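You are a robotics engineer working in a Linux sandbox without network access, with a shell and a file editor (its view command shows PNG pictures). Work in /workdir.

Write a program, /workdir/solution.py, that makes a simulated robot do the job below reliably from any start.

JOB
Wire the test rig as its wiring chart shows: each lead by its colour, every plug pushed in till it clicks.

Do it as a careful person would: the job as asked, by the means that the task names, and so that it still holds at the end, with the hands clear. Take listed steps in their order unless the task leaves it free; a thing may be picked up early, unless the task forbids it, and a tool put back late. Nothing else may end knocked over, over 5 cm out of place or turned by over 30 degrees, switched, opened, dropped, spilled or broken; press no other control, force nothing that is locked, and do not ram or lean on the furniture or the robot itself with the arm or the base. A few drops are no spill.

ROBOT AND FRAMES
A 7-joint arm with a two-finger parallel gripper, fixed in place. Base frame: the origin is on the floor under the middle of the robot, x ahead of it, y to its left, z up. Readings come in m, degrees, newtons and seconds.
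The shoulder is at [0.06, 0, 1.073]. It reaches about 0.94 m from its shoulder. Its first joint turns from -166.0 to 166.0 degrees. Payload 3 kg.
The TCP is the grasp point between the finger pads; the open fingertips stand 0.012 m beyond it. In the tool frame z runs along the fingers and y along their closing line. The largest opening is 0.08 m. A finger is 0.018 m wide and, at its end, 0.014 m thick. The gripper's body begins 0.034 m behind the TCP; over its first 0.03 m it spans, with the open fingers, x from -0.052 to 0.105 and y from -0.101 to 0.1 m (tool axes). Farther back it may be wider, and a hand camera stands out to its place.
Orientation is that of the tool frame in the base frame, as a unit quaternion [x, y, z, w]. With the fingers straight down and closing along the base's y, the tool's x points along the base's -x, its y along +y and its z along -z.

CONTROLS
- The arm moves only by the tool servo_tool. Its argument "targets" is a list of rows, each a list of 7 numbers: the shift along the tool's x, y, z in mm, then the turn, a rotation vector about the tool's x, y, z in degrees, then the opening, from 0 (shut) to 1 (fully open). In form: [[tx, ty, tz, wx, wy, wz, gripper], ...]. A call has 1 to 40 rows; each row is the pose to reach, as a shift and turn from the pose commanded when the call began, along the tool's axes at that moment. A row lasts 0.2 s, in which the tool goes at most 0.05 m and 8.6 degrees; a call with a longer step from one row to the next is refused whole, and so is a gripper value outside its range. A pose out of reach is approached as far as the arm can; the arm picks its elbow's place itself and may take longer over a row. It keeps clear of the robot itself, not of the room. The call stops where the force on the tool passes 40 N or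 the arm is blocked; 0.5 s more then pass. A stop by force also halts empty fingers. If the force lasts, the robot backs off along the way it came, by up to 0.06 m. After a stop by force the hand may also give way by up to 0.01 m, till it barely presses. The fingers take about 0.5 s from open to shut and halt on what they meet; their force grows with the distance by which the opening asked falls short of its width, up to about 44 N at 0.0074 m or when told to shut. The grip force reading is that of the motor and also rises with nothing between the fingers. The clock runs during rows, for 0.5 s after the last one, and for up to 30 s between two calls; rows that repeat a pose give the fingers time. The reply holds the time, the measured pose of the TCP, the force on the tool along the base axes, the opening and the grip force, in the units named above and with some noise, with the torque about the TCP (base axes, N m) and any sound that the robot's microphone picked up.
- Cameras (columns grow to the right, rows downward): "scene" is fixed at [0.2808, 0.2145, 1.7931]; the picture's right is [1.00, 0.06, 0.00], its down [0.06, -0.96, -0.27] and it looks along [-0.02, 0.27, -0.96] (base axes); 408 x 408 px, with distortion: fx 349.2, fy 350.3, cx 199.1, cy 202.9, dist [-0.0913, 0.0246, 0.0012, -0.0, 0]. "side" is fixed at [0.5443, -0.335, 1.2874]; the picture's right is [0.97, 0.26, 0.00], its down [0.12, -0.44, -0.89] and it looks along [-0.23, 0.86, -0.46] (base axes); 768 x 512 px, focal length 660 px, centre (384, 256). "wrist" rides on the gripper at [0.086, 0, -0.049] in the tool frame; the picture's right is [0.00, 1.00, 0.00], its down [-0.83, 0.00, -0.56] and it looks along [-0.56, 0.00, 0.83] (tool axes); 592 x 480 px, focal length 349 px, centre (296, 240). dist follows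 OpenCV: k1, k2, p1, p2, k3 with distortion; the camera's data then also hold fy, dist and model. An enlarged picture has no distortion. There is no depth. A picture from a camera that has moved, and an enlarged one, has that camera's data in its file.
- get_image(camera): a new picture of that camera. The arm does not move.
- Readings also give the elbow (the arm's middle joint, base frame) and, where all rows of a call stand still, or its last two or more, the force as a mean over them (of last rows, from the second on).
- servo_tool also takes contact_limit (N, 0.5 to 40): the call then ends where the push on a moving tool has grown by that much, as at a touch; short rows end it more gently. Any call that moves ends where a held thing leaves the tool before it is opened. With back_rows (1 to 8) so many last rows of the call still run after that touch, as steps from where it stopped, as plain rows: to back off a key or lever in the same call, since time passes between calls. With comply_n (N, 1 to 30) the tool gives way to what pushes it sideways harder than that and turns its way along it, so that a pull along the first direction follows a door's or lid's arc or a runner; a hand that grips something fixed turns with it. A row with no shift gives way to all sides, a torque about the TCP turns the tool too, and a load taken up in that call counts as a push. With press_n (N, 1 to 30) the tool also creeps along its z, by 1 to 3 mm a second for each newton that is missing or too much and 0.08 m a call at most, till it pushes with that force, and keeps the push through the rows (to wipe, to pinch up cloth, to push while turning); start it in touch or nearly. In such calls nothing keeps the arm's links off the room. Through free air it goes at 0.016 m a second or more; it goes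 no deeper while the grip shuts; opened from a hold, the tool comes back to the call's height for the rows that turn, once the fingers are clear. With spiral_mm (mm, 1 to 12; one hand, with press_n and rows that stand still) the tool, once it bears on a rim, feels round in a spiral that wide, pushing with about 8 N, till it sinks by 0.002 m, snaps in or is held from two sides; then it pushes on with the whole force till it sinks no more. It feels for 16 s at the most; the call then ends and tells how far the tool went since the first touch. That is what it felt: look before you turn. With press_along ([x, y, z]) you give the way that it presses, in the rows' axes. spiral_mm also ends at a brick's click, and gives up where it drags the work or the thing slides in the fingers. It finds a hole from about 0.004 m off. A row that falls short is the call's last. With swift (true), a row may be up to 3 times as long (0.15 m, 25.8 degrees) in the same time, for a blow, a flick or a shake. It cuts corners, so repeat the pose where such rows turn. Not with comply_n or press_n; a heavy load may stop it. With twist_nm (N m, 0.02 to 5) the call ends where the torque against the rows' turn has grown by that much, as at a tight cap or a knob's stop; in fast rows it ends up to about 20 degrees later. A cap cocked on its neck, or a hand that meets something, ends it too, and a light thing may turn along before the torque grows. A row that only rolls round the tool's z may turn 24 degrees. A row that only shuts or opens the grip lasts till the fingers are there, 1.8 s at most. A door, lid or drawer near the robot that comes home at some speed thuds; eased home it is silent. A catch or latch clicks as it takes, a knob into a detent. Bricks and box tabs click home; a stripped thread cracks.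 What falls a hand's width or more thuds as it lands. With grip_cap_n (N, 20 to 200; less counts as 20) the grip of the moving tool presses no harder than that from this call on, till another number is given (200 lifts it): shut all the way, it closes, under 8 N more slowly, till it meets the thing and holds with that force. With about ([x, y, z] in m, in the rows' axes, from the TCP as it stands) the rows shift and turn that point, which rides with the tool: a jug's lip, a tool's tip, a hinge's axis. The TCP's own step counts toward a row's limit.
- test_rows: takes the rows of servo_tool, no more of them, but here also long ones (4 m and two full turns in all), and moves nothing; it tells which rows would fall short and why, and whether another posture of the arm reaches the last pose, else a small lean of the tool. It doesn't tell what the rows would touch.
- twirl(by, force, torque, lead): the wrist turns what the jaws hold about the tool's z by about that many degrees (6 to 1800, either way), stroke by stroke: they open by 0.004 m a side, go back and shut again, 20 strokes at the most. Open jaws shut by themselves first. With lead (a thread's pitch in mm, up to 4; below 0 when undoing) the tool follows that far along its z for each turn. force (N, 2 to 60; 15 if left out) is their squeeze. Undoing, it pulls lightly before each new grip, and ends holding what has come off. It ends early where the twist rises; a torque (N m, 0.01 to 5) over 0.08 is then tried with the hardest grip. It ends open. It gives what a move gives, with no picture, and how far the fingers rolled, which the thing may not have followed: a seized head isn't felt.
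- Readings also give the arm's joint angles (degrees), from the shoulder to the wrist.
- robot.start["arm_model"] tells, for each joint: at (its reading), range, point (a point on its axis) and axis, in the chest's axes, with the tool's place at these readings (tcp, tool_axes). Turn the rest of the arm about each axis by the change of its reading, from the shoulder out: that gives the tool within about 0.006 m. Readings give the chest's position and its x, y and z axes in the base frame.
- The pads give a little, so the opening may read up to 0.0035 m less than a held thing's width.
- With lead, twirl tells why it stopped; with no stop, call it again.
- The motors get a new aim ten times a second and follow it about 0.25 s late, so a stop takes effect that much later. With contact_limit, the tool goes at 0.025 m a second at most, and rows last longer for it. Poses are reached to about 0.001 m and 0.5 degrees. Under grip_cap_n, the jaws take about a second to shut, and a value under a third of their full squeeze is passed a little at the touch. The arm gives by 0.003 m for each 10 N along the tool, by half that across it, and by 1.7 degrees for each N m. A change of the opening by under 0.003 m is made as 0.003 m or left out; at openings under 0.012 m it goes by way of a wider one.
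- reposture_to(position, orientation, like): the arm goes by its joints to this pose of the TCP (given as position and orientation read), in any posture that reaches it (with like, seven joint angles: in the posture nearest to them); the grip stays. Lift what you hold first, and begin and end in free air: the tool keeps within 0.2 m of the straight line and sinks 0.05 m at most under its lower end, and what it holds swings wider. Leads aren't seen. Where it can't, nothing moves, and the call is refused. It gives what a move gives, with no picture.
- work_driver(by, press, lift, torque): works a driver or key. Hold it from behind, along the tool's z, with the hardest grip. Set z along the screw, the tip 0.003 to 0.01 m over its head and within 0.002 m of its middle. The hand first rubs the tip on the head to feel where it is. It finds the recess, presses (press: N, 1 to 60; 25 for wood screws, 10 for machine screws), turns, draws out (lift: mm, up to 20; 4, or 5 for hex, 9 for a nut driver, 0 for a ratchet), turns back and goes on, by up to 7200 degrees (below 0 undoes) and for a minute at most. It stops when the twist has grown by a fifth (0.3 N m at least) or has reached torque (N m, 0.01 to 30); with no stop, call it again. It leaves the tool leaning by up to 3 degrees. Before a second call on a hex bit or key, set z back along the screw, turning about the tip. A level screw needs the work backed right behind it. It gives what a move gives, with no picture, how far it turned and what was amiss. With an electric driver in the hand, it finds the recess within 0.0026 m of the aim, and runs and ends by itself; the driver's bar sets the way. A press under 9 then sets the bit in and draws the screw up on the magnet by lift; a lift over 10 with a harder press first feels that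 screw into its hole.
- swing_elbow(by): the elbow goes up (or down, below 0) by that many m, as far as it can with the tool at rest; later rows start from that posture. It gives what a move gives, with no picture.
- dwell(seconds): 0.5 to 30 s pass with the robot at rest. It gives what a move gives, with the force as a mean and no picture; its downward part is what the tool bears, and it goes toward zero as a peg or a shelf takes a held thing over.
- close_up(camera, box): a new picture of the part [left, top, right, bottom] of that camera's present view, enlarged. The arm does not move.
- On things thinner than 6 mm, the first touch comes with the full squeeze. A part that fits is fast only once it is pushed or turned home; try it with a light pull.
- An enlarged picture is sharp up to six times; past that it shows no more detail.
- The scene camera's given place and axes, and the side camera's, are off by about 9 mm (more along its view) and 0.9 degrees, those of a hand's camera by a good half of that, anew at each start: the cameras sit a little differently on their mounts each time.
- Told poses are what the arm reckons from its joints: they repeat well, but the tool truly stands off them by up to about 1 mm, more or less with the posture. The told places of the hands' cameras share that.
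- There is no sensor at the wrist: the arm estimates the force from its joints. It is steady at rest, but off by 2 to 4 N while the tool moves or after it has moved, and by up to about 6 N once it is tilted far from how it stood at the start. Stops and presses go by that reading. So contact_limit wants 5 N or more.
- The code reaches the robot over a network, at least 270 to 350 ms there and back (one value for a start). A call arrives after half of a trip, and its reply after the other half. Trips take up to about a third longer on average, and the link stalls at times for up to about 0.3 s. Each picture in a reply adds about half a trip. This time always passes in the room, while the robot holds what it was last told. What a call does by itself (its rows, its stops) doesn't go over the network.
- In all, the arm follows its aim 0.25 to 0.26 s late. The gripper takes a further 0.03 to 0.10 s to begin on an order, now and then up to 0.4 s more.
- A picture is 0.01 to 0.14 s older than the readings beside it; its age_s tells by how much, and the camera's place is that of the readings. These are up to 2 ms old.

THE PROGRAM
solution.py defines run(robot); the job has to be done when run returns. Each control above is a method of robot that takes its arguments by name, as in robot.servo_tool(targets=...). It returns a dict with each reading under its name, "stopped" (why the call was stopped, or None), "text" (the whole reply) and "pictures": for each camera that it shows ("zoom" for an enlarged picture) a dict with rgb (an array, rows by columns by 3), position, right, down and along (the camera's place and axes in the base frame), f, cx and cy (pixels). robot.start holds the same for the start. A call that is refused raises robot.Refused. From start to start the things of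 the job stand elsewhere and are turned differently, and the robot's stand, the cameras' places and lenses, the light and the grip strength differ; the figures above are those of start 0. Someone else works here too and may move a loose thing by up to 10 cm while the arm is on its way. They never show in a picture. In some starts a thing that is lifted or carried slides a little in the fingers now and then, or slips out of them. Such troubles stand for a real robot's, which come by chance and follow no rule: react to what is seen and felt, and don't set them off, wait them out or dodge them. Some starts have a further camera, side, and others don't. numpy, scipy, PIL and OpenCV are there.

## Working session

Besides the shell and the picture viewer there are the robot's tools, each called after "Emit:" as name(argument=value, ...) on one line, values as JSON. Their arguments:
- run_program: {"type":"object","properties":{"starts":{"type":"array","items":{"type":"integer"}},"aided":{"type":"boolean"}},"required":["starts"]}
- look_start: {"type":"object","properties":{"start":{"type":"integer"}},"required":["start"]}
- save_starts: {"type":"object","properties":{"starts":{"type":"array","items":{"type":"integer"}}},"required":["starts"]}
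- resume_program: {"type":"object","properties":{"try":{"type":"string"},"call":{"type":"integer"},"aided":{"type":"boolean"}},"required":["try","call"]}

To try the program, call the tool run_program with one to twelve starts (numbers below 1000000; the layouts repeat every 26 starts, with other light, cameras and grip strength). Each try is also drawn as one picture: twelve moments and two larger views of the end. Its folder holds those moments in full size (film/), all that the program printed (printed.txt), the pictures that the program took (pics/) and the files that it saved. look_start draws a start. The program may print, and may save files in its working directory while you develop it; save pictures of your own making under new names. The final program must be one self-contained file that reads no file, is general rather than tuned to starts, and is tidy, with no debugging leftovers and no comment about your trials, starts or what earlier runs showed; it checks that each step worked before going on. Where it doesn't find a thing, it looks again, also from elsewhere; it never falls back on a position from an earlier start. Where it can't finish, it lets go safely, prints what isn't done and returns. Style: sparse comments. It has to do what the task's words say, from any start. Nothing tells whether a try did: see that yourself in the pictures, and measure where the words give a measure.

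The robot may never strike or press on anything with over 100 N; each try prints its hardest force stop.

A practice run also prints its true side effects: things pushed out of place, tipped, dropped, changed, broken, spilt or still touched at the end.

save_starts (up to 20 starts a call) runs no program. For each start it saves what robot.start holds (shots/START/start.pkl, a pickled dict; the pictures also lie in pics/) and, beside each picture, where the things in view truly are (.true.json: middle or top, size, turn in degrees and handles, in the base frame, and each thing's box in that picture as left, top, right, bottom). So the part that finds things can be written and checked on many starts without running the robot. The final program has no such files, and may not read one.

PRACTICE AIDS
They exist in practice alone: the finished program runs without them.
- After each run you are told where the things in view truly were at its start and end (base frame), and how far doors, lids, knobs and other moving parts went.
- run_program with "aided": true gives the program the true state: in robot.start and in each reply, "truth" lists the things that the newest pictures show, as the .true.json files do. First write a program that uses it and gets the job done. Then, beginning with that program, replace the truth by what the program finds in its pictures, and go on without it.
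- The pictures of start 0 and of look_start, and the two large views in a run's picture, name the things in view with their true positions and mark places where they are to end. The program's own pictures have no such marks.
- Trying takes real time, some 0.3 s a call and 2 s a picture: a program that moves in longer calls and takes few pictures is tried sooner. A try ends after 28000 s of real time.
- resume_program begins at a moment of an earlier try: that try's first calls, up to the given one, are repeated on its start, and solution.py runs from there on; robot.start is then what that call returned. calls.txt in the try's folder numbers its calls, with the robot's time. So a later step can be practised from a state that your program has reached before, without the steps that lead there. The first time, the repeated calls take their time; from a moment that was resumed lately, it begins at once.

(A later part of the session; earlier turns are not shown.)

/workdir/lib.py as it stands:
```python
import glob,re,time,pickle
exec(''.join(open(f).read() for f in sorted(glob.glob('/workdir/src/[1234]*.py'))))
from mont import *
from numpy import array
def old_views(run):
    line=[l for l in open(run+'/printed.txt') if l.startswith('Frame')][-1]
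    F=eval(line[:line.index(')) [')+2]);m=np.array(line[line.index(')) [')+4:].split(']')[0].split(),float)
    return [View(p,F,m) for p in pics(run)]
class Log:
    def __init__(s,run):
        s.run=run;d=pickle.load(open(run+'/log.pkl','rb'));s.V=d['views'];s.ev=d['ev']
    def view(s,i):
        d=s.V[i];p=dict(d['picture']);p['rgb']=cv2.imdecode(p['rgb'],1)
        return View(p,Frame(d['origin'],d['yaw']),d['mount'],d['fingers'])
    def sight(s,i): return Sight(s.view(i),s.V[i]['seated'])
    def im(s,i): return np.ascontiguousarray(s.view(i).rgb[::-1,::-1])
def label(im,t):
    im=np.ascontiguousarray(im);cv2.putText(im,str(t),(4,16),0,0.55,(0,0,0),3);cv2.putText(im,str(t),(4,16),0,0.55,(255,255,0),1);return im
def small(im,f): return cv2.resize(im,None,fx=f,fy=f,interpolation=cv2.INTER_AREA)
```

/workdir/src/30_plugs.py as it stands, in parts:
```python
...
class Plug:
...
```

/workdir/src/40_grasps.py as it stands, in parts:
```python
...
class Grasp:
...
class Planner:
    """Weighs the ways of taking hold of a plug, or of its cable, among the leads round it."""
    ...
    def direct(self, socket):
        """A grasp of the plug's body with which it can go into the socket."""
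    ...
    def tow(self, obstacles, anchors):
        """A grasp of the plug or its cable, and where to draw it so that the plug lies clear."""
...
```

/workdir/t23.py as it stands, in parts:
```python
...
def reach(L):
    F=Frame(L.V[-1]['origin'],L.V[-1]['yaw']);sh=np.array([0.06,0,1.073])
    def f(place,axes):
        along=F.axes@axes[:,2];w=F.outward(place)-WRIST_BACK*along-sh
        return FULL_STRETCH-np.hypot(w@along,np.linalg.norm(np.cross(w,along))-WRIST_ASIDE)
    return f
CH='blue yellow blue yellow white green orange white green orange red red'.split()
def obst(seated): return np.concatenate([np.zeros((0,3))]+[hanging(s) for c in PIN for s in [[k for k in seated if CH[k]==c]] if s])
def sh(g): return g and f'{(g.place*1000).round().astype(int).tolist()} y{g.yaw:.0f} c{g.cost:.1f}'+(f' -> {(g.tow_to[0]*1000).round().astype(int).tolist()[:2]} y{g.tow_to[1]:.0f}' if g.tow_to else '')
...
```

```bash
cd /workdir && cat src/30_plugs.py src/35_held.py
```

```text
# ---------------------------------------------------------------- plugs on the table

@dataclass
class Plug:
    colour: str
    place: np.ndarray  # middle of the body
    yaw: float
    pitch: float = 0.0
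    score: float = 0.0

    @property
    def axes(self):
        """x to the side, y toward the pin, z up."""
        return turn("z", self.yaw) @ turn("x", self.pitch)

    def outward(self, points):
        return self.place + np.asarray(points) @ self.axes.T


def turned_shape(sections, sides):
    """Corners of a solid about y from (y, half width) sections in mm, with flats up and sideways."""
    a = (np.arange(sides) + 0.5) * 2 * np.pi / sides
    return np.array([np.c_[r * np.cos(a), np.full(sides, y * np.cos(np.pi / sides)), r * np.sin(a)]
                     for y, r in sections]) * MM / np.cos(np.pi / sides)


BODY = turned_shape([(14, 5.8), (13, 6.6), (-11.2, 6.6), (-14, 4.7)], 16).reshape(-1, 3)
BOOT = turned_shape([(-14, 3.8), (-24, 2.6)], 16).reshape(-1, 3)
PIN_SHAPE = turned_shape([(14, 2.5), (28, 2.5)], 8).reshape(-1, 3)


def ramp(x, low, high):
    return np.clip((x - low) / (high - low), 0, 1)


def paint(view, solids, grow=0):
    """Mask of the picture covered by convex solids."""
    mask = np.zeros(view.rgb.shape[:2], np.uint8)
    for points in solids:
        if ((points - view.eye) @ view.axes[:, 2]).min() > 0.01:
            cv2.fillConvexPoly(mask, cv2.convexHull(view.project(points).round().astype(np.int32)), 1)
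    return cv2.dilate(mask, cv2.getStructuringElement(cv2.MORPH_ELLIPSE, (2 * grow + 1,) * 2)) > 0


def table_places(view):
    rows, columns = np.indices(view.rgb.shape[:2])
    rays = np.dstack([(np.dstack([columns, rows]) - view.centre) / view.f, np.ones(rows.shape)]) @ view.axes.T
    return view.eye + rays * (view.eye[2] / np.maximum(-rays[..., 2:], 0.05))


def vivid_map(rgb, colour):
    spread, low, high = VIVID[colour]
    h, s, v = hsv(rgb)
    gap = hue_gap(h, HUES[colour])
    if colour == "red":
        gap = np.where(h > 180, gap / 3, gap)
    return ramp(gap, spread + 2, spread - 2) * ramp(s, low, high) * ramp(v, 0.06, 0.12)


def table_mask(rgb, usable, sure):
    """The usable pixels that lie within the table's top, given some that surely do."""
    ratio = np.log((rgb + 8.0) / (np.median(rgb[sure], 0) + 8))
    alike = usable & (np.abs(ratio.mean(2)) < 0.7) & (np.ptp(ratio, axis=2) < 0.16)
    alike = cv2.morphologyEx(alike.astype(np.uint8), cv2.MORPH_OPEN, np.ones((13, 13), np.uint8)) | sure
    return usable & (cv2.fillConvexPoly(np.zeros_like(alike), cv2.convexHull(cv2.findNonZero(alike)), 1) > 0)


class Sight:
    """A view of the table in front of the rig, with a map for each lead of how surely a pixel belongs to it."""

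    def __init__(self, view, seated=()):
        self.view = view
        rgb = cv2.GaussianBlur(view.rgb, (0, 0), 0.7)
        self.places = table_places(view)
        x, y, _ = np.moveaxis(self.places, -1, 0)
        usable = (np.abs(x - RIG_MIDDLE) < 0.6) & (y > -0.34) & (y < -0.005) & ~paint(view, view.fingers, 8)
        usable &= ~paint(view, [np.r_[BODY, BOOT] + SOCKETS[k] - BODY_HALF * EY for k in seated], 2)
        sure = usable & (y > -0.2) & (np.abs(x - RIG_MIDDLE) < 0.4)
        self.valid = table_mask(rgb, usable, sure) if sure.any() else sure
        maps = {colour: vivid_map(rgb, colour) for colour in HUES}
        weight = self.valid.astype(np.float32)
        around = cv2.blur(rgb[..., 0] * weight, (121, 121)) / np.maximum(cv2.blur(weight, (121, 121)), 1e-4)
        window = min(int(0.025 * view.f[0] / view.eye[2]), 58) * 2 + 1
        table = cv2.medianBlur(np.where(self.valid, rgb[..., 0], np.clip(around, 0, 255)).astype(np.uint8), window)
        maps["white"] = ramp((rgb[..., 0] + 8.0) / (table + 8.0), 1.14, 1.38) * ramp(hsv(rgb)[1], 0.34, 0.26)
        maps["white"] *= 1 - cv2.dilate(np.maximum(maps["yellow"], maps["orange"]), np.ones((3, 3), np.uint8))
        self.maps = {colour: (m * self.valid).astype(np.float32) for colour, m in maps.items()}

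    def lead(self, colour):
        return ndimage.binary_erosion(self.maps[colour] > 0.5)

    def pale_lines(self):
        """Whatever is thin and brighter than its sides, as a white cable is even in the shade."""
        red = cv2.GaussianBlur(self.view.rgb[..., 0], (0, 0), 1.2) + 8.0
        return self.valid & (red > 1.3 * ndimage.grey_opening(red, int(0.007 * self.view.f[0] / self.view.eye[2])))

    def bare_spot(self, near):
        """The place round this one that is farthest from all leads."""
        room = ndimage.distance_transform_edt(self.valid & ~np.any([self.lead(c) for c in PIN], 0))
        room *= (np.abs(self.places - near) < [0.1, 0.05, 1]).all(2)
        return self.places[np.unravel_index(room.argmax(), room.shape)]


def pick(image, pixels, order=1):
    return ndimage.map_coordinates(image, [pixels[..., 1], pixels[..., 0]], order=order, mode="nearest")


def plug_scores(view, own, others, places, yaws):
    """How well a plug's outline fits the lead's pixels at each place and yaw."""
    axis = np.c_[-np.sin(np.radians(yaws)), np.cos(np.radians(yaws)), np.zeros(len(yaws))][None]
    sight = places - view.eye
    sight = (sight / np.linalg.norm(sight, axis=1, keepdims=True))[:, None]
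    side = np.cross(axis, sight)
    sine = np.linalg.norm(side, axis=-1, keepdims=True)
    side, bulge = side / sine, 5.5 * MM * np.sqrt(np.maximum(1 - sine ** 2, 0)) / sine
    lenient = np.maximum(own, 0.6 * others)

    def mean(image, along, across, front=0.0):
        a, c = (g.ravel()[:, None, None, None] * MM for g in np.meshgrid(along, across))
        return pick(image, view.project(places[:, None] + (a + front) * axis + c * side), 0).mean(0)

    body = mean(lenient, np.arange(-11, 13, 3.3), [-4.6, -2, 2, 4.6])
    tail = mean(lenient, [-16, -19, -22, -25, -28, -31], [-0.5, 0.5])
    flanks = mean(own, np.arange(-12, 13, 4), [-9, 9])
    neck = mean(own, [-20, -23, -26], [-6.2, 6.2])
    ahead = mean(own, [17, 20], [-4.5, -3.5, 0, 3.5, 4.5], bulge)
    return body + 0.45 * (tail - 1) - 0.5 * flanks - 0.4 * neck - 0.4 * ahead


def find_plugs(sight, colours):
    """The plugs that lie in sight, at most two of a colour."""
    view, maps, plugs, yaws = sight.view, sight.maps, [], np.arange(-180, 180, 6.0)
    per_mm = MM * view.f[0] / view.eye[2]
    for colour in colours:
        own = maps[colour]
        others = np.max([m for c, m in maps.items() if c != colour], 0)
        stride = max(int(1.3 * per_mm), 1)
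        shown, hidden = (cv2.GaussianBlur(m, (0, 0), 3.2 * per_mm) for m in (own, others * (1 - own)))
        thick = (shown / np.maximum(1 - hidden, 0.45))[::stride, ::stride]
        rows, columns = np.nonzero(thick > max(0.5, np.sort(thick, None)[-1500]))
        if not len(rows):
            continue
        rays = view.rays(np.c_[columns, rows] * stride)
        places = view.eye + rays * (BODY_RADIUS - view.eye[2]) / rays[:, 2:]
        scores = plug_scores(view, own, others, places, yaws)
        for _ in range(2):
            i, j = np.unravel_index(scores.argmax(), scores.shape)
            plug = Plug(colour, places[i], yaws[j], score=float(scores[i, j]))
            if plug.score < 0.5:
                break
            if view.shows(plug.outward(np.r_[BODY, BOOT]), 2).all():
                plugs.append(plug)
            scores[(np.abs((places - plug.place) @ plug.axes) < [0.011, 0.028, 1]).all(1)] = 0
    return plugs


def outline_points(view, plug):
    """Points of the plug's own frame along its outline in the picture, with their outward normals there."""
    points, normals = [], []
    for solid, other in ((BODY, BOOT), (BOOT, BODY)):
        uv = view.project(plug.outward(solid)).astype(np.float32)
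        cover = cv2.convexHull(view.project(plug.outward(other)).astype(np.float32))
        hull = cv2.convexHull(uv, returnPoints=False)[:, 0]
        for i, j in zip(hull, np.roll(hull, -1)):
            run = uv[j] - uv[i]
            if solid is BOOT and abs(solid[i, 1] - solid[j, 1]) < MM:
                continue
            count = int(np.linalg.norm(solid[j] - solid[i]) / 0.003) + 1
            for t in (np.arange(count) + 0.5) / count:
                if cv2.pointPolygonTest(cover, tuple(map(float, uv[i] + t * run)), True) < -1.5:
                    points.append(solid[i] + t * (solid[j] - solid[i]))
                    normals.append(unit([run[1], -run[0]]))
    return np.array(points), np.array(normals)


def refine_plug(plug, sights):
    """Fits the plug's place, yaw and pitch to its outline. Score: the share that fits."""
    def posed(q):
        return Plug(plug.colour, q[:3] * MM, q[3], q[4])

    q, share = np.r_[plug.place / MM, plug.yaw, plug.pitch], 0.0
    for reach in (6, 4, 2.5, 2):
        edges, total = [], 0
        for sight in sights:
            view, own = sight.view, sight.maps[plug.colour]
            points, normals = outline_points(view, posed(q))
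            per_mm = MM * view.f[0] / ((q[:3] * MM - view.eye) @ view.axes[:, 2])
            steps = np.linspace(-reach, reach, 41) * per_mm
            lines = view.project(posed(q).outward(points))[:, None] + steps[:, None] * normals[:, None]
            across = max(0.6 * per_mm, 1.2) * normals[:, None]
            fall = pick(own, lines - 1.5 * across) - pick(own, lines + 1.5 * across)
            change = np.linalg.norm([pick(c, lines - across) - pick(c, lines + across)
                                     for c in np.moveaxis(view.rgb.astype(np.float32), -1, 0)], axis=0)
            best = (ramp(fall, 0.1, 0.5) * change * (1 - 0.3 * np.linspace(-1, 1, 41) ** 2)).argmax(1)
            index = np.arange(len(best))
            sure = fall[index, best] > 0.3
            edges.append((view, points[sure], normals[sure] / per_mm, lines[index, best][sure]))
            total += len(points)

        def misses(x):
            out = [((view.project(posed(x).outward(p)) - uv) * n).sum(1) for view, p, n, uv in edges]
            return np.concatenate(out + [[(x[2] - BODY_RADIUS / MM) * (0.3 if len(sights) > 1 else 3), x[4] * 0.1]])

        fit = least_squares(misses, q, loss="soft_l1", f_scale=0.3, max_nfev=15)
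        q, share = fit.x, np.sum(np.abs(fit.fun[:-2]) < 0.7) / total
    return Plug(plug.colour, q[:3] * MM, (q[3] + 180) % 360 - 180, q[4], float(share))


def place_plug(plug, sights):
    """The plug as close sights show it near where it was thought to lie; None if it isn't there."""
    def gap(seen):
        return np.linalg.norm(seen.place - plug.place)

    found = [(min(find_plugs(s, [plug.colour]), key=gap, default=None), s.view.eye) for s in sights]
    found = [(seen, unit(seen.place - eye)) for seen, eye in found if seen and gap(seen) < 0.03]
    if not found:
        return None
    best = max((seen for seen, _ in found), key=lambda p: p.score)
    lines = [(np.eye(3) - 0.999 * np.outer(ray, ray), seen.place) for seen, ray in found]
    crossing = np.linalg.solve(sum(a for a, _ in lines), sum(a @ p for a, p in lines))
    if max(np.linalg.norm(a @ (crossing - p)) for a, p in lines) < 0.005:
        best = replace(best, place=crossing)
    return refine_plug(best, sights)


def lies_still(plug, sight):
    """Whether no bare table shows where the plug should be."""
    covered = ndimage.binary_dilation(np.any([m > 0.4 for m in sight.maps.values()] + [~sight.valid], 0), iterations=2)
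    outline = paint(sight.view, [plug.outward(BODY), plug.outward(BOOT)])
    return np.sum(covered & outline) >= 0.75 * outline.sum()


def clutter_round(plug, sights):
    """Points near the plug that the sights show as filled by a lead, and which of them are its own lead's."""
    offsets = np.mgrid[-90:91:2, -140:51:2, 2:53:2].reshape(3, -1).T * MM
    points = plug.place * [1, 1, 0] + offsets @ turn("z", plug.yaw).T
    votes, empty = np.zeros((len(PIN), len(points)), int), np.zeros(len(points), bool)
    for sight in sights:
        view, pixels = sight.view, sight.view.project(points)
        seen = view.shows(points) & (pick(sight.valid.astype(np.uint8), pixels, 0) > 0)
        itself = paint(view, [plug.outward(BODY), plug.outward(BOOT)], 4)
        pin = paint(view, [plug.outward(PIN_SHAPE)], 4)
        leads, pale = {c: ndimage.binary_dilation(sight.lead(c), iterations=2) for c in PIN}, sight.pale_lines()
        leads["white"] |= pale & ~ndimage.binary_dilation(leads["red"] | leads["orange"] | leads["yellow"])
        filled = np.any([itself, pin, pale, *leads.values()], 0)
        for k, (colour, lead) in enumerate(leads.items()):
            if colour == plug.colour:
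                lead &= ~itself
            if colour in (plug.colour, "white"):
                lead &= ~pin
            votes[k] += seen & (pick(lead.astype(np.uint8), pixels, 0) > 0)
        empty |= seen & (pick(filled.astype(np.uint8), pixels, 0) == 0)
    keep = (votes.max(0) >= 2) & ~empty
    return points[keep], votes.argmax(0)[keep] == list(PIN).index(plug.colour)


def follow_cable(plug, points, count):
    """(place, yaw) every few millimetres along the cable behind a plug, from the points of its lead."""
    place, back = plug.outward(-0.024 * EY), -plug.axes[:, 1]
    trail = [(place, plug.yaw)]
    points = points[(np.abs((points - plug.place) @ plug.axes) > [0.012, 0.024, 0.02]).any(1)]
    while len(trail) < count:
        points = points[np.linalg.norm((points - place + 0.004 * back) * [1, 1, 0.4], axis=1) > 0.007]
        gaps = np.linalg.norm((points - place - 0.007 * back) * [1, 1, 0.7], axis=1)
        gaps[(points - place) @ back < -0.005] = 1
        if np.sum(gaps < 0.025) < 4:
            break
        onward = points[gaps <= max(0.005, np.sort(gaps)[3])].mean(0)
        place, back = onward, unit(back + 1.5 * unit(onward - place) * [1, 1, 0.3])
        trail.append((place, heading(-back)))
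    return trail


# ---------------------------------------------------------------- the plug in the hand

def plug_edges():
    """Points along the edges of a plug that show from behind and above, with the way that each edge runs."""
    front, waist, back, end = turned_shape([(13, 6.5), (-11, 6.5), (-14, 4.65), (-24, 2.7)], 8)
    lines = [(ring[k - 1], ring[k]) for ring in (front, front, waist, back, end) for k in (1, 2, 3)]
    lines += [(ring[k - 1], ring[k]) for ring in (waist, waist, back) for k in (0, 4)]
    lines += [(front[k], waist[k]) for k in (1, 2)] + [(waist[k], back[k]) for k in range(4)]
    lines += [(waist[k], (waist[k] + waist[j]) / 2) for k, j in ((4, 5), (7, 6))]
    lines += [np.array([[side * 3.9, -15, 0], [side * 2.7, -24, 0]]) * MM for side in (-1, 1)]
    return np.array([(a + t * (b - a), unit(b - a)) for a, b in lines for t in (0.2, 0.5, 0.8)]).transpose(1, 0, 2)


EDGE_POINTS, EDGE_RUNS = plug_edges()
ROLLS = (-18, -9, 0, 9, 18)
FAINTLY_SEEN, CLEARLY_SEEN = 0.3, 0.4


class Edges:
    """Tells how strongly a picture shows the edges of a plug that is in or before a socket."""

    def __init__(self, view, socket):
        self.view = view
        image = cv2.GaussianBlur(np.sqrt(view.rgb.astype(np.float32) + 10), (0, 0), 1.3)
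        gx, gy = (cv2.Sobel(image, -1, *d) / 8 for d in ((1, 0), (0, 1)))
        across = np.array([np.linalg.norm(gy * np.cos(a) - gx * np.sin(a), axis=2) for a in np.arange(8) * np.pi / 8])
        edge = np.maximum(across - 1.5 * np.roll(across, 4, 0) - 0.015, 0)
        edge = edge / (edge + 0.15) * np.where(paint(view, turned_shape([(0, 9.6)], 16) + SOCKETS[socket]), 0.5, 1)
        self.soft, self.sharp = (ndimage.gaussian_filter(edge, (0, blur, blur)) for blur in (2.8, 0.8))

    def strength(self, maps, plug, roll, shifts=np.zeros((1, 3))):
        places, onward = (plug.outward(p @ turn("y", roll)) for p in (EDGE_POINTS, EDGE_POINTS + MM * EDGE_RUNS))
        run = self.view.project(onward) - self.view.project(places)
        direction = (np.arctan2(run[:, 1], run[:, 0]) * 8 / np.pi).round() % 8
        u, v = np.moveaxis(self.view.project(places + shifts[:, None]), -1, 0)
        return ndimage.map_coordinates(maps, [direction + 0 * u, v, u], order=int(len(shifts) == 1)).mean(1)


def as_shown(plug, view):
    """The plug with the colour that it shows. Glare bleaches colour and edges, and is allowed for in both."""
    core = turned_shape([(3, 4.5), (-11, 4.5), (-24, 1.5)], 8).reshape(-1, 3)
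    pixels = view.rgb[paint(view, [plug.outward(core)])].astype(float)
    if not len(pixels):
        return replace(plug, colour=None)
    vivid = np.ptp(pixels, axis=1) / (pixels.max(1) + 20)
    glare = np.mean(pixels.max(1) > 235)
    colour = colour_name(np.median(pixels[vivid >= np.percentile(vivid, 80 if glare > 0.25 else 0)], 0), 0.42)
    return replace(plug, colour=colour, score=plug.score * (1 + 0.7 * ramp(glare, 0.4, 0.9)))


def fit_held(guess, view, socket):
    """The plug between the fingers, from its edges in an enlarged picture."""
    edges = Edges(view, socket)
    side, sight = guess.axes[:, 0], unit(guess.place - view.eye)
    basis = np.array([side, sight, np.cross(side, sight)]) * MM

    def posed(q):
        return Plug(guess.colour, guess.place + q[:3] @ basis, guess.yaw + q[3], guess.pitch + q[4])

    def misfit(q, maps):
        unlikely = 0.0005 * q[3] ** 2 + 0.003 * abs(q[1]) + 0.001 * abs(q[4])
        return unlikely - edges.strength(maps, posed(q), q[5])[0]

    shifts, starts, fits = np.mgrid[-1.5:1.6:0.5, -10:11:5, -9:9:0.4].reshape(3, -1).T, [], []
    for pitch, roll in itertools.product(np.arange(-30, 31, 2.5), ROLLS):
        scores = edges.strength(edges.soft, replace(guess, pitch=guess.pitch + pitch), roll, shifts @ basis)
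        starts.append((scores.max(), *shifts[scores.argmax()], 0, pitch, roll))
    for _, *q in sorted(starts)[-6:]:
        for maps in (edges.soft, edges.sharp):
            simplex = q + np.r_[np.zeros((1, 6)), np.diag([0.25, 2, 0.25, 1.5, 1.5, 4])]
            fit = minimize(misfit, q, (maps,), "Nelder-Mead", options={"initial_simplex": simplex, "xatol": 0.05})
            q = fit.x
        fits.append(fit)
    best = min(fits, key=lambda f: f.fun)
    return as_shown(replace(posed(best.x), score=-float(best.fun)), view)


def seat_of(socket, view):
    """The plug in a socket as the picture shows it: straight and more or less deep, or hanging askew by its pin."""
    edges = Edges(view, socket)

    def best(yaw, pitch, rolls, shifts):
        plug = Plug("", SOCKETS[socket], yaw, pitch)
        shifts = (shifts.reshape(3, -1).T * MM - BODY_HALF * EY) @ plug.axes.T
        scores = np.max([edges.strength(edges.sharp, plug, roll, shifts) for roll in rolls], 0)
        return replace(plug, place=plug.place + shifts[scores.argmax()], score=float(scores.max()))

    fits = [best(0, 0, ROLLS, np.mgrid[-2:2.1:0.25, -12:3:0.25, 0:1])]
    if fits[0].score < CLEARLY_SEEN:
        fits += [best(yaw, pitch, (-15, 0, 15), np.mgrid[-1:1.1:0.5, -13:-3.9:0.5, 0:1])
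                 for yaw in range(-33, 34, 3) for pitch in range(0, 25, 4)]
    return as_shown(max(fits, key=lambda p: p.score), view)


def is_home(plug):
    return plug.yaw == plug.pitch == 0 and plug.place[1] > -BODY_HALF - 0.0028
```

```bash
cd /workdir && sed -i 's/P.tow(obst(seated))/P.tow(obst(seated),[k for k in seated if CH[k]==plug.colour])/' t23.py && (time python3 t23.py 029_start307 351 560; python3 t23.py 029_start299 400 482) 2>&1 | tail -50
```

```text
357 [396, -129, 7] -75 trail 21 [369, -184, 7] dir [393, -132, 15] y-75 c11.1 tow [319, -169, 13] y16 c2.9 -> [409, -250] y16
377 [410, -111, 8] -64 trail 21 [391, -188, 5] dir [413, -113, 14] y-64 c4.7 tow [346, -169, 14] y32 c2.9 -> [404, -247] y96
400 [412, -113, 8] -67 trail 21 [394, -184, 6] dir [413, -109, 14] y-67 c8.6 tow [340, -160, 13] y9 c2.5 -> [383, -250] y76
418 [408, -71, 9] -26 trail 14 [360, -145, 4] dir [407, -73, 15] y-26 c4.9 tow [348, -121, 13] y-46 c6.0 -> [361, -251] y-20
441 [406, -101, 10] -50 trail 21 [383, -175, 9] dir [401, -106, 16] y-50 c5.8 tow [347, -163, 15] y20 c4.4 -> [467, -250] y20
473 [407, -108, 11] -52 trail 21 [379, -175, 11] dir [406, -108, 17] y-42 c5.6 tow [338, -148, 14] y4 c3.9 -> [305, -244] y55
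514 [405, -135, 10] -81 trail 21 [367, -162, 5] dir [398, -133, 18] y-71 c12.8 tow [335, -140, 15] y0 c4.6 -> [425, -250] y0
537 [416, -145, 9] -77 trail 21 [382, -170, 5] dir [408, -143, 15] y-77 c12.7 tow [356, -157, 13] y40 c5.0 -> [446, -250] y40
556 [410, -132, 8] -80 trail 10 [330, -120, 20] dir [414, -131, 14] y-60 c15.6 tow [366, -133, 26] y68 c11.7 -> [404, -239] y148

real	0m12.262s
user	0m14.648s
sys	0m0.322s
422 [331, -84, 9] -116 trail 19 [308, -74, 30] dir None tow [309, -42, 33] y11 c7.9 -> [377, -218] y127
446 [355, -136, 9] -91 trail 21 [377, -71, 47] dir [352, -137, 14] y-71 c9.4 tow [311, -121, 15] y-26 c3.0 -> [341, -239] y65
462 [352, -140, 9] -96 trail 15 [321, -72, 2] dir [353, -141, 16] y-76 c8.2 tow [309, -131, 14] y84 c4.3 -> [327, -231] y150
480 [354, -144, 10] -91 trail 21 [370, -71, 42] dir [356, -144, 16] y-71 c9.4 tow [314, -123, 15] y-60 c3.5 -> [334, -236] y30
```

```bash
cd /workdir && ls runs | tail -30; cat t19.py; cat resume.py; cat x_hook.py; cat tr.sh; nproc
```

```text
022_start230
022_start231
022_start232
022_start233
022_start235
022_start236
022_start238
022_start244
022_start247
023_start218
024_start218
025_start218
026_start255
026_start257
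026_start271
026_start273
026_start281
026_start283
027_start273
028_start273
029_start262
029_start266
029_start269
029_start270
029_start297
029_start299
029_start307
029_start309
029_start325
029_start333
from lib import *
import sys
run=sys.argv[1];L=Log('runs/'+run);want=[int(a) for a in sys.argv[2:]]
COL=dict(red=(255,0,0),orange=(255,128,0),yellow=(255,255,0),green=(0,200,0),blue=(60,60,255),white=(255,255,255))
ims=[]
for name,n,a,r in L.ev:
    if name=='plan' and n in want:
        S=[L.sight(v[1]) for v in a[3]];plug=Plug(**a[1][1])
        P=Planner(plug,S,set(),None,[])
        print(n,len(P.trail),[(p*1000).round().astype(int).tolist() for p,_ in P.trail])
        for s in S[-3:]:
            im=(s.view.rgb*0.3).astype(np.uint8)
            im[s.pale_lines()]=(0,160,160)
            for c in COL: im[s.lead(c)]=COL[c]
            for p,_ in P.trail: cv2.circle(im,tuple(s.view.project(p).round().astype(int).tolist()),2,(255,0,255),-1)
            ims.append(label(im[::-1,::-1],f'c{n}'))
mont(ims,3,'v/a.png')
# resume.py run call [extra.py]: builds solution.py so that it carries on from that call
import sys,pickle,os,numpy as np
run,call=sys.argv[1],int(sys.argv[2])
os.system('./build.sh')
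V=pickle.load(open(f'runs/{run}/log.pkl','rb'))['views']
v=([v for v in V if v['call']>call] or V[-1:])[0]
s=f'''
def _init3(self, robot):
    robot.start.setdefault('arm_model', {{'point': [[0.06, 0, 0]]}}); robot.n = {call}
    robot.start['pictures'] = robot.r.get_image(camera='wrist')['pictures']; robot.n += 1
    _init2(self, robot)
    self.arm.frame = Frame(np.array({v['origin'].tolist()}), {float(v['yaw'])}); self.arm.mount = np.array({v['mount'].tolist()})
    self.seated = set({sorted(v['seated'])})
    self.chart = 'blue yellow blue yellow white green orange white green orange red red'.split()
Job.__init__ = _init3
Job.spot_rig = lambda self: self.arm.frame
Job.measure_rig = Job.face_rig = lambda self: None
Job.study_chart = lambda self: self.chart
'''
open('solution.py','a').write(s+(open(sys.argv[3]).read() if len(sys.argv)>3 else ''))

def _wire(self):
    self.arm.opening = 0
    self.entry = Grasp(np.array([0.591, -0.1237, 0.0146]), -79, 12, 0.018, 0)
    if not self.carry(6, 14):
        self.go_back()
    self.arm.look()
    self.lay_down('orange')
    self.arm.look()
    self.let_go()
    self.arm.look()
    for _ in range(3):
        if 6 in self.seated: break
        self.connect(*self.next_plug()); self.let_go()
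Job.wire = _wire
#!/bin/sh
# tr.sh run from to
python3 - "$@" <<'PY'
import sys,re
run,a,b=sys.argv[1],int(sys.argv[2]),int(sys.argv[3])
for l in open(f'/workdir/runs/{run}/trace.txt'):
    m=re.match(r'\s*\[?(\d+)(?:-(\d+))?',l)
    if not m: print(l[:200].rstrip());continue
    n=int(m[2] or m[1])
    if a<=n<=b and not re.search(r'\] (survey|approach|lies_still.*True)',l):
        if '->' in l:
            h,t=l.split('->',1);l=h.split('(')[0]+' '.join(re.findall(r'v\d+',h))+' ->'+t
        print(l.replace(', ',' ')[:250].rstrip())
PY
2
```

```bash
cd /workdir && python3 t19.py 029_start307 357 377 | cut -c1-200
```

```text
357 21 [[372, -135, 7], [366, -137, 7], [359, -138, 7], [352, -139, 7], [345, -140, 6], [338, -141, 6], [332, -141, 4], [328, -141, 2], [319, -148, 3], [316, -153, 3], [315, -158, 2], [316, -164, 2], 
377 21 [[388, -121, 10], [381, -125, 8], [374, -128, 8], [368, -130, 8], [361, -132, 7], [354, -135, 6], [348, -137, 5], [345, -138, 5], [340, -147, 5], [338, -152, 3], [339, -158, 3], [342, -164, 3],
```

View /workdir/v/a.png

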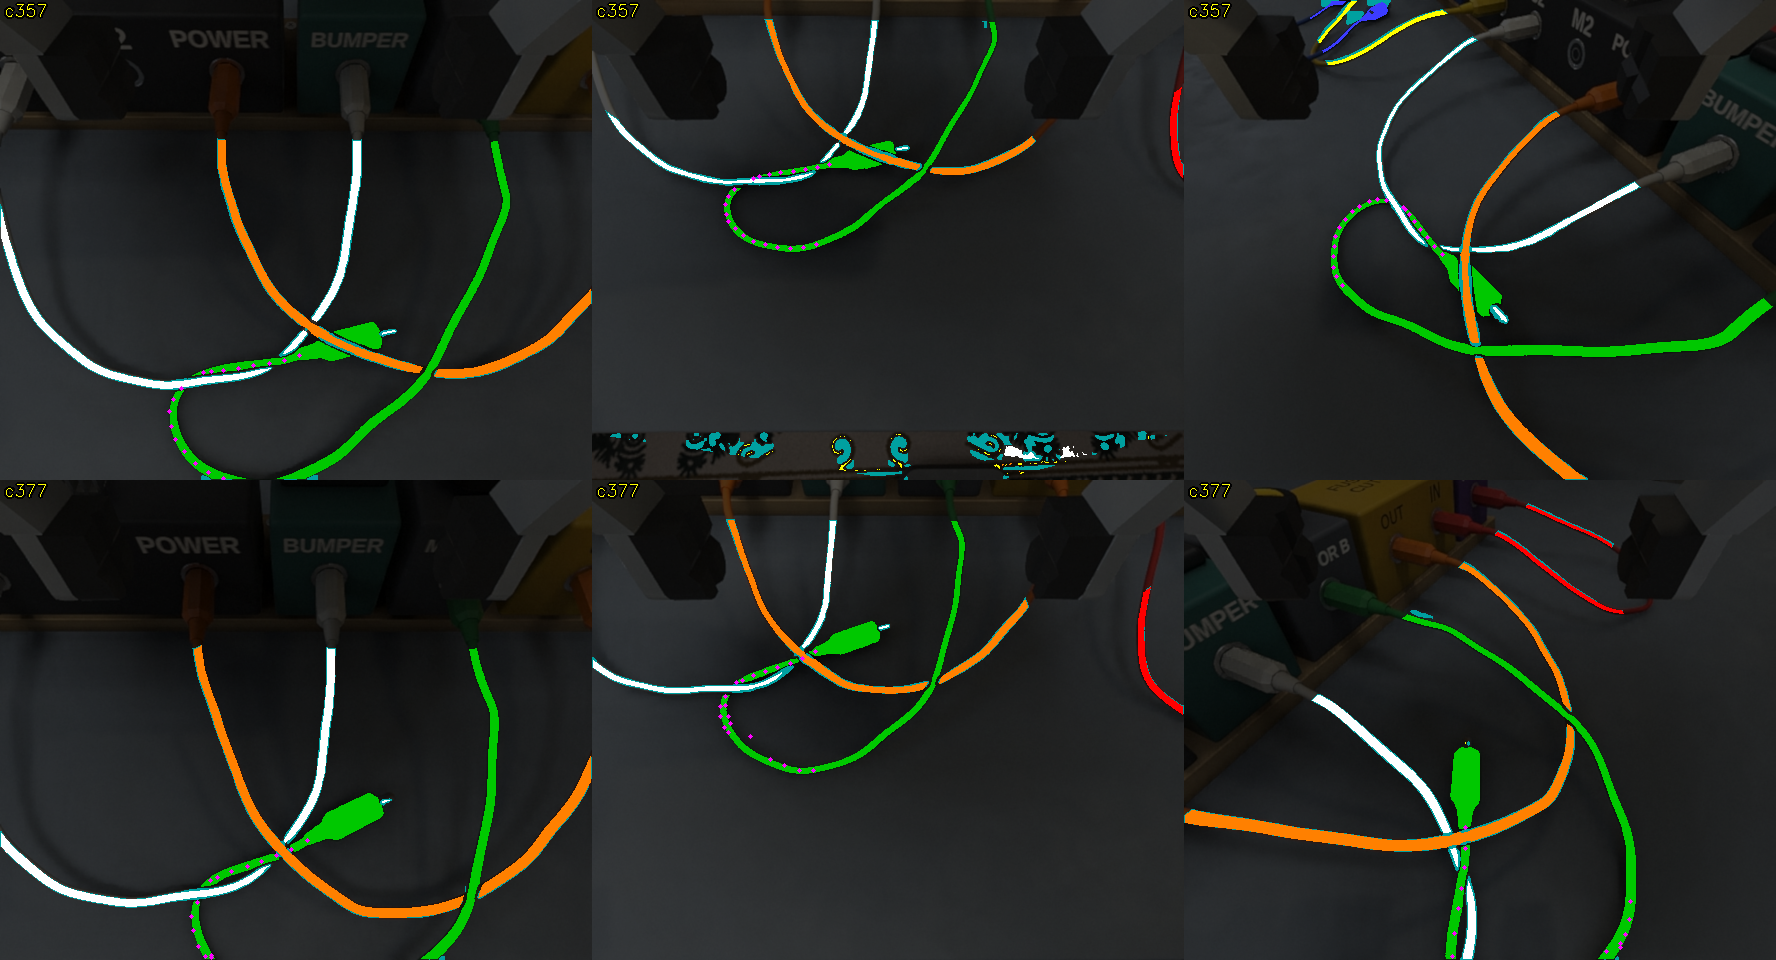

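```bash
cd /workdir && cat > t24.py <<'E'
from t23 import *
for run in sys.argv[1:]:
  L=Log('runs/'+run);last={}
  for name,n,a,r in L.ev:
    if name=='plan' and len(a[3])>2 and r:
        S=[L.sight(v[1]) for v in a[3]];plug=Plug(**a[1][1]);seated=L.V[a[3][0][1]]['seated']
        t=time.time()
        P=Planner(plug,S,seated,reach(L),[]);old=Grasp(**r[1])
        d=P.direct(a[2]);tow=None
        if not d or d.cost>1: tow=P.tow(obst(seated),[k for k in seated if CH[k]==plug.colour])
        new=tow if tow and (not d or 0.7+0.7*tow.cost<d.cost) else d
        if not new or bool(new.tow_to)!=bool(old.tow_to) or np.linalg.norm(new.place-old.place)>0.006 or abs(new.cost-old.cost)>0.5:
            print(run,n,plug.colour,(plug.place*1000).round().astype(int).tolist(),round(plug.yaw),'OLD',sh(old),'NEW',sh(new),f'{time.time()-t:.1f}s')
E
python3 t24.py 029_start262 029_start266 029_start269 029_start270 029_start297 029_start309 029_start325 029_start333 026_start273 026_start281
```

```text
029_start262 215 green [343, -125, 8] 21 OLD [343, -134, 15] y21 c1.5 NEW [353, -154, 13] y18 c0.7 -> [327, -197] y-2 0.8s
029_start266 325 blue [37, -72, 7] -10 OLD [28, -103, 13] y-12 c0.7 -> [-12, -91] y-2 NEW [33, -125, 13] y4 c0.8 -> [26, -202] y13 0.7s
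029_start266 369 blue [-39, -106, 8] 59 OLD [-41, -105, 15] y59 c1.8 NEW [-12, -121, 13] y63 c0.4 -> [-38, -196] y4 0.6s
029_start269 571 white [418, -19, 7] -19 OLD [398, -61, 47] y-26 c1.2 -> [398, -122] y-8 NEW [398, -54, 47] y-11 c0.5 -> [395, -100] y8 1.0s
029_start269 634 white [419, -18, 6] -18 OLD [409, -49, 42] y-18 c1.1 -> [404, -108] y0 NEW [399, -55, 47] y-12 c0.6 -> [396, -102] y6 0.9s
029_start269 697 white [419, -18, 7] -16 OLD [398, -68, 44] y-16 c1.3 -> [413, -129] y1 NEW [398, -53, 48] y-12 c0.7 -> [394, -115] y4 0.9s
029_start269 760 white [419, -20, 6] -16 OLD [398, -71, 44] y-17 c1.5 -> [413, -130] y-1 NEW [399, -58, 47] y-9 c0.7 -> [395, -117] y7 1.0s
029_start270 181 red [524, -27, 9] -10 OLD [514, -133, 26] y14 c2.5 -> [578, -166] y24 NEW [515, -134, 26] y16 c1.9 -> [575, -250] y16 0.7s
029_start270 198 red [489, -91, 11] 55 OLD [489, -94, 17] y45 c1.8 NEW [526, -116, 23] y55 c0.6 -> [490, -225] y0 0.6s
029_start270 249 white [216, -66, 8] 52 OLD [272, -122, 13] y33 c0.6 -> [207, -183] y-19 NEW [268, -116, 13] y34 c0.6 -> [209, -177] y-17 0.7s
029_start270 361 blue [-12, -128, 8] 15 OLD [-11, -132, 15] y15 c1.0 NEW [-4, -158, 13] y18 c0.4 -> [-12, -212] y4 0.6s
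029_start270 385 blue [48, -62, 8] -3 OLD [45, -142, 13] y5 c2.4 -> [125, -155] y9 NEW [45, -144, 13] y4 c1.9 -> [125, -187] y7 0.9s
029_start270 402 blue [142, -112, 8] -59 OLD [108, -131, 13] y-61 c1.3 -> [111, -98] y-2 NEW [80, -164, 13] y-35 c1.2 -> [20, -250] y-35 0.7s
029_start297 387 blue [-51, -169, 7] 71 OLD [-52, -168, 15] y71 c1.7 NEW [-15, -181, 13] y68 c0.5 -> [-96, -233] y-3 0.6s
029_start309 359 blue [-47, -162, 7] 70 OLD [-48, -162, 15] y70 c1.8 NEW [-12, -176, 13] y66 c0.5 -> [-78, -233] y-3 0.6s
029_start325 140 green [333, -65, 8] 26 OLD [357, -142, 14] y7 c2.1 -> [366, -245] y-19 NEW [359, -157, 13] y7 c1.9 -> [479, -250] y7 0.9s
029_start325 184 green [361, -141, 7] 62 OLD [358, -143, 15] y62 c2.2 NEW [422, -182, 13] y47 c1.3 -> [332, -250] y47 0.7s
029_start325 371 blue [30, -165, 7] 43 OLD [27, -166, 15] y43 c1.1 NEW [51, -188, 13] y42 c0.5 -> [-15, -226] y-1 0.9s
029_start333 236 yellow [90, -115, 10] -7 OLD [86, -219, 13] y-9 c6.0 -> [173, -239] y-2 NEW [81, -234, 13] y146 c3.2 -> [-39, -250] y146 0.9s
029_start333 281 yellow [91, -104, 8] -20 OLD [94, -104, 15] y-30 c2.6 NEW [62, -187, 13] y-25 c1.8 -> [123, -223] y-5 0.7s
029_start333 385 green [397, -129, 7] -75 OLD [298, -163, 15] y-17 c5.7 -> [450, -195] y58 NEW [290, -167, 13] y-51 c1.5 -> [140, -220] y-51 0.9s
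029_start333 404 green [373, -115, 6] 42 OLD [417, -169, 15] y37 c1.3 -> [370, -249] y-5 NEW [425, -177, 13] y41 c1.2 -> [515, -250] y41 0.9s
029_start333 449 green [464, -121, 7] 9 OLD [461, -119, 13] y19 c3.1 NEW [464, -166, 13] y-11 c0.7 -> [486, -239] y-21 0.9s
026_start273 189 orange [562, -89, 8] -36 OLD [511, -149, 13] y-45 c1.1 -> [511, -139] y-9 NEW [522, -143, 13] y-50 c1.2 -> [532, -248] y-13 1.0s
026_start273 235 orange [546, -66, 8] -20 OLD [547, -64, 14] y10 c3.5 NEW [509, -137, 13] y-34 c1.2 -> [505, -229] y-15 0.7s
026_start273 283 orange [594, -123, 7] -79 OLD [591, -124, 15] y-79 c0.5 NEW [549, -133, 14] y-73 c1.0 -> [580, -242] y6 0.6s
026_start273 535 blue [44, -122, 8] 49 OLD [40, -122, 13] y49 c1.8 NEW [102, -190, 14] y38 c1.9 -> [-14, -238] y-11 1.0s
026_start281 283 green [392, -124, 7] -69 OLD [357, -138, 13] y-70 c0.5 -> [392, -218] y-1 NEW [294, -168, 13] y-55 c1.4 -> [174, -250] y-55 0.8s
026_start281 311 yellow [83, -61, 9] -29 OLD [46, -144, 14] y-50 c3.2 -> [120, -211] y-21 NEW [45, -145, 15] y149 c2.4 -> [91, -204] y150 1.0s
026_start281 336 green [460, -231, 7] -79 OLD [457, -231, 15] y-79 c0.1 NEW [431, -236, 13] y98 c0.7 -> [431, -222] y150 0.5s
026_start281 360 green [393, -127, 8] -69 OLD [358, -141, 14] y111 c2.0 -> [360, -198] y150 NEW [330, -168, 13] y-5 c2.6 -> [394, -239] y64 0.9s
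026_start281 386 green [394, -124, 7] -70 OLD [358, -138, 13] y-48 c2.0 -> [380, -203] y22 NEW [335, -167, 13] y4 c2.1 -> [324, -250] y74 0.9s
026_start281 404 green [385, -121, 8] -52 OLD [341, -174, 13] y-11 c1.6 -> [444, -172] y40 NEW [344, -179, 13] y13 c1.9 -> [315, -248] y64 1.0s
026_start281 423 green [387, -121, 8] -51 OLD [366, -144, 16] y-47 c1.7 -> [406, -196] y4 NEW [342, -176, 15] y-10 c2.1 -> [282, -250] y-10 1.1s
026_start281 481 green [368, -166, 9] 26 OLD [369, -168, 15] y26 c0.0 NEW [369, -168, 15] y26 c1.0 0.3s
026_start281 604 blue [122, -225, 8] -73 OLD [118, -226, 15] y-73 c0.1 NEW [92, -233, 13] y102 c0.6 -> [48, -222] y150 0.7s
```

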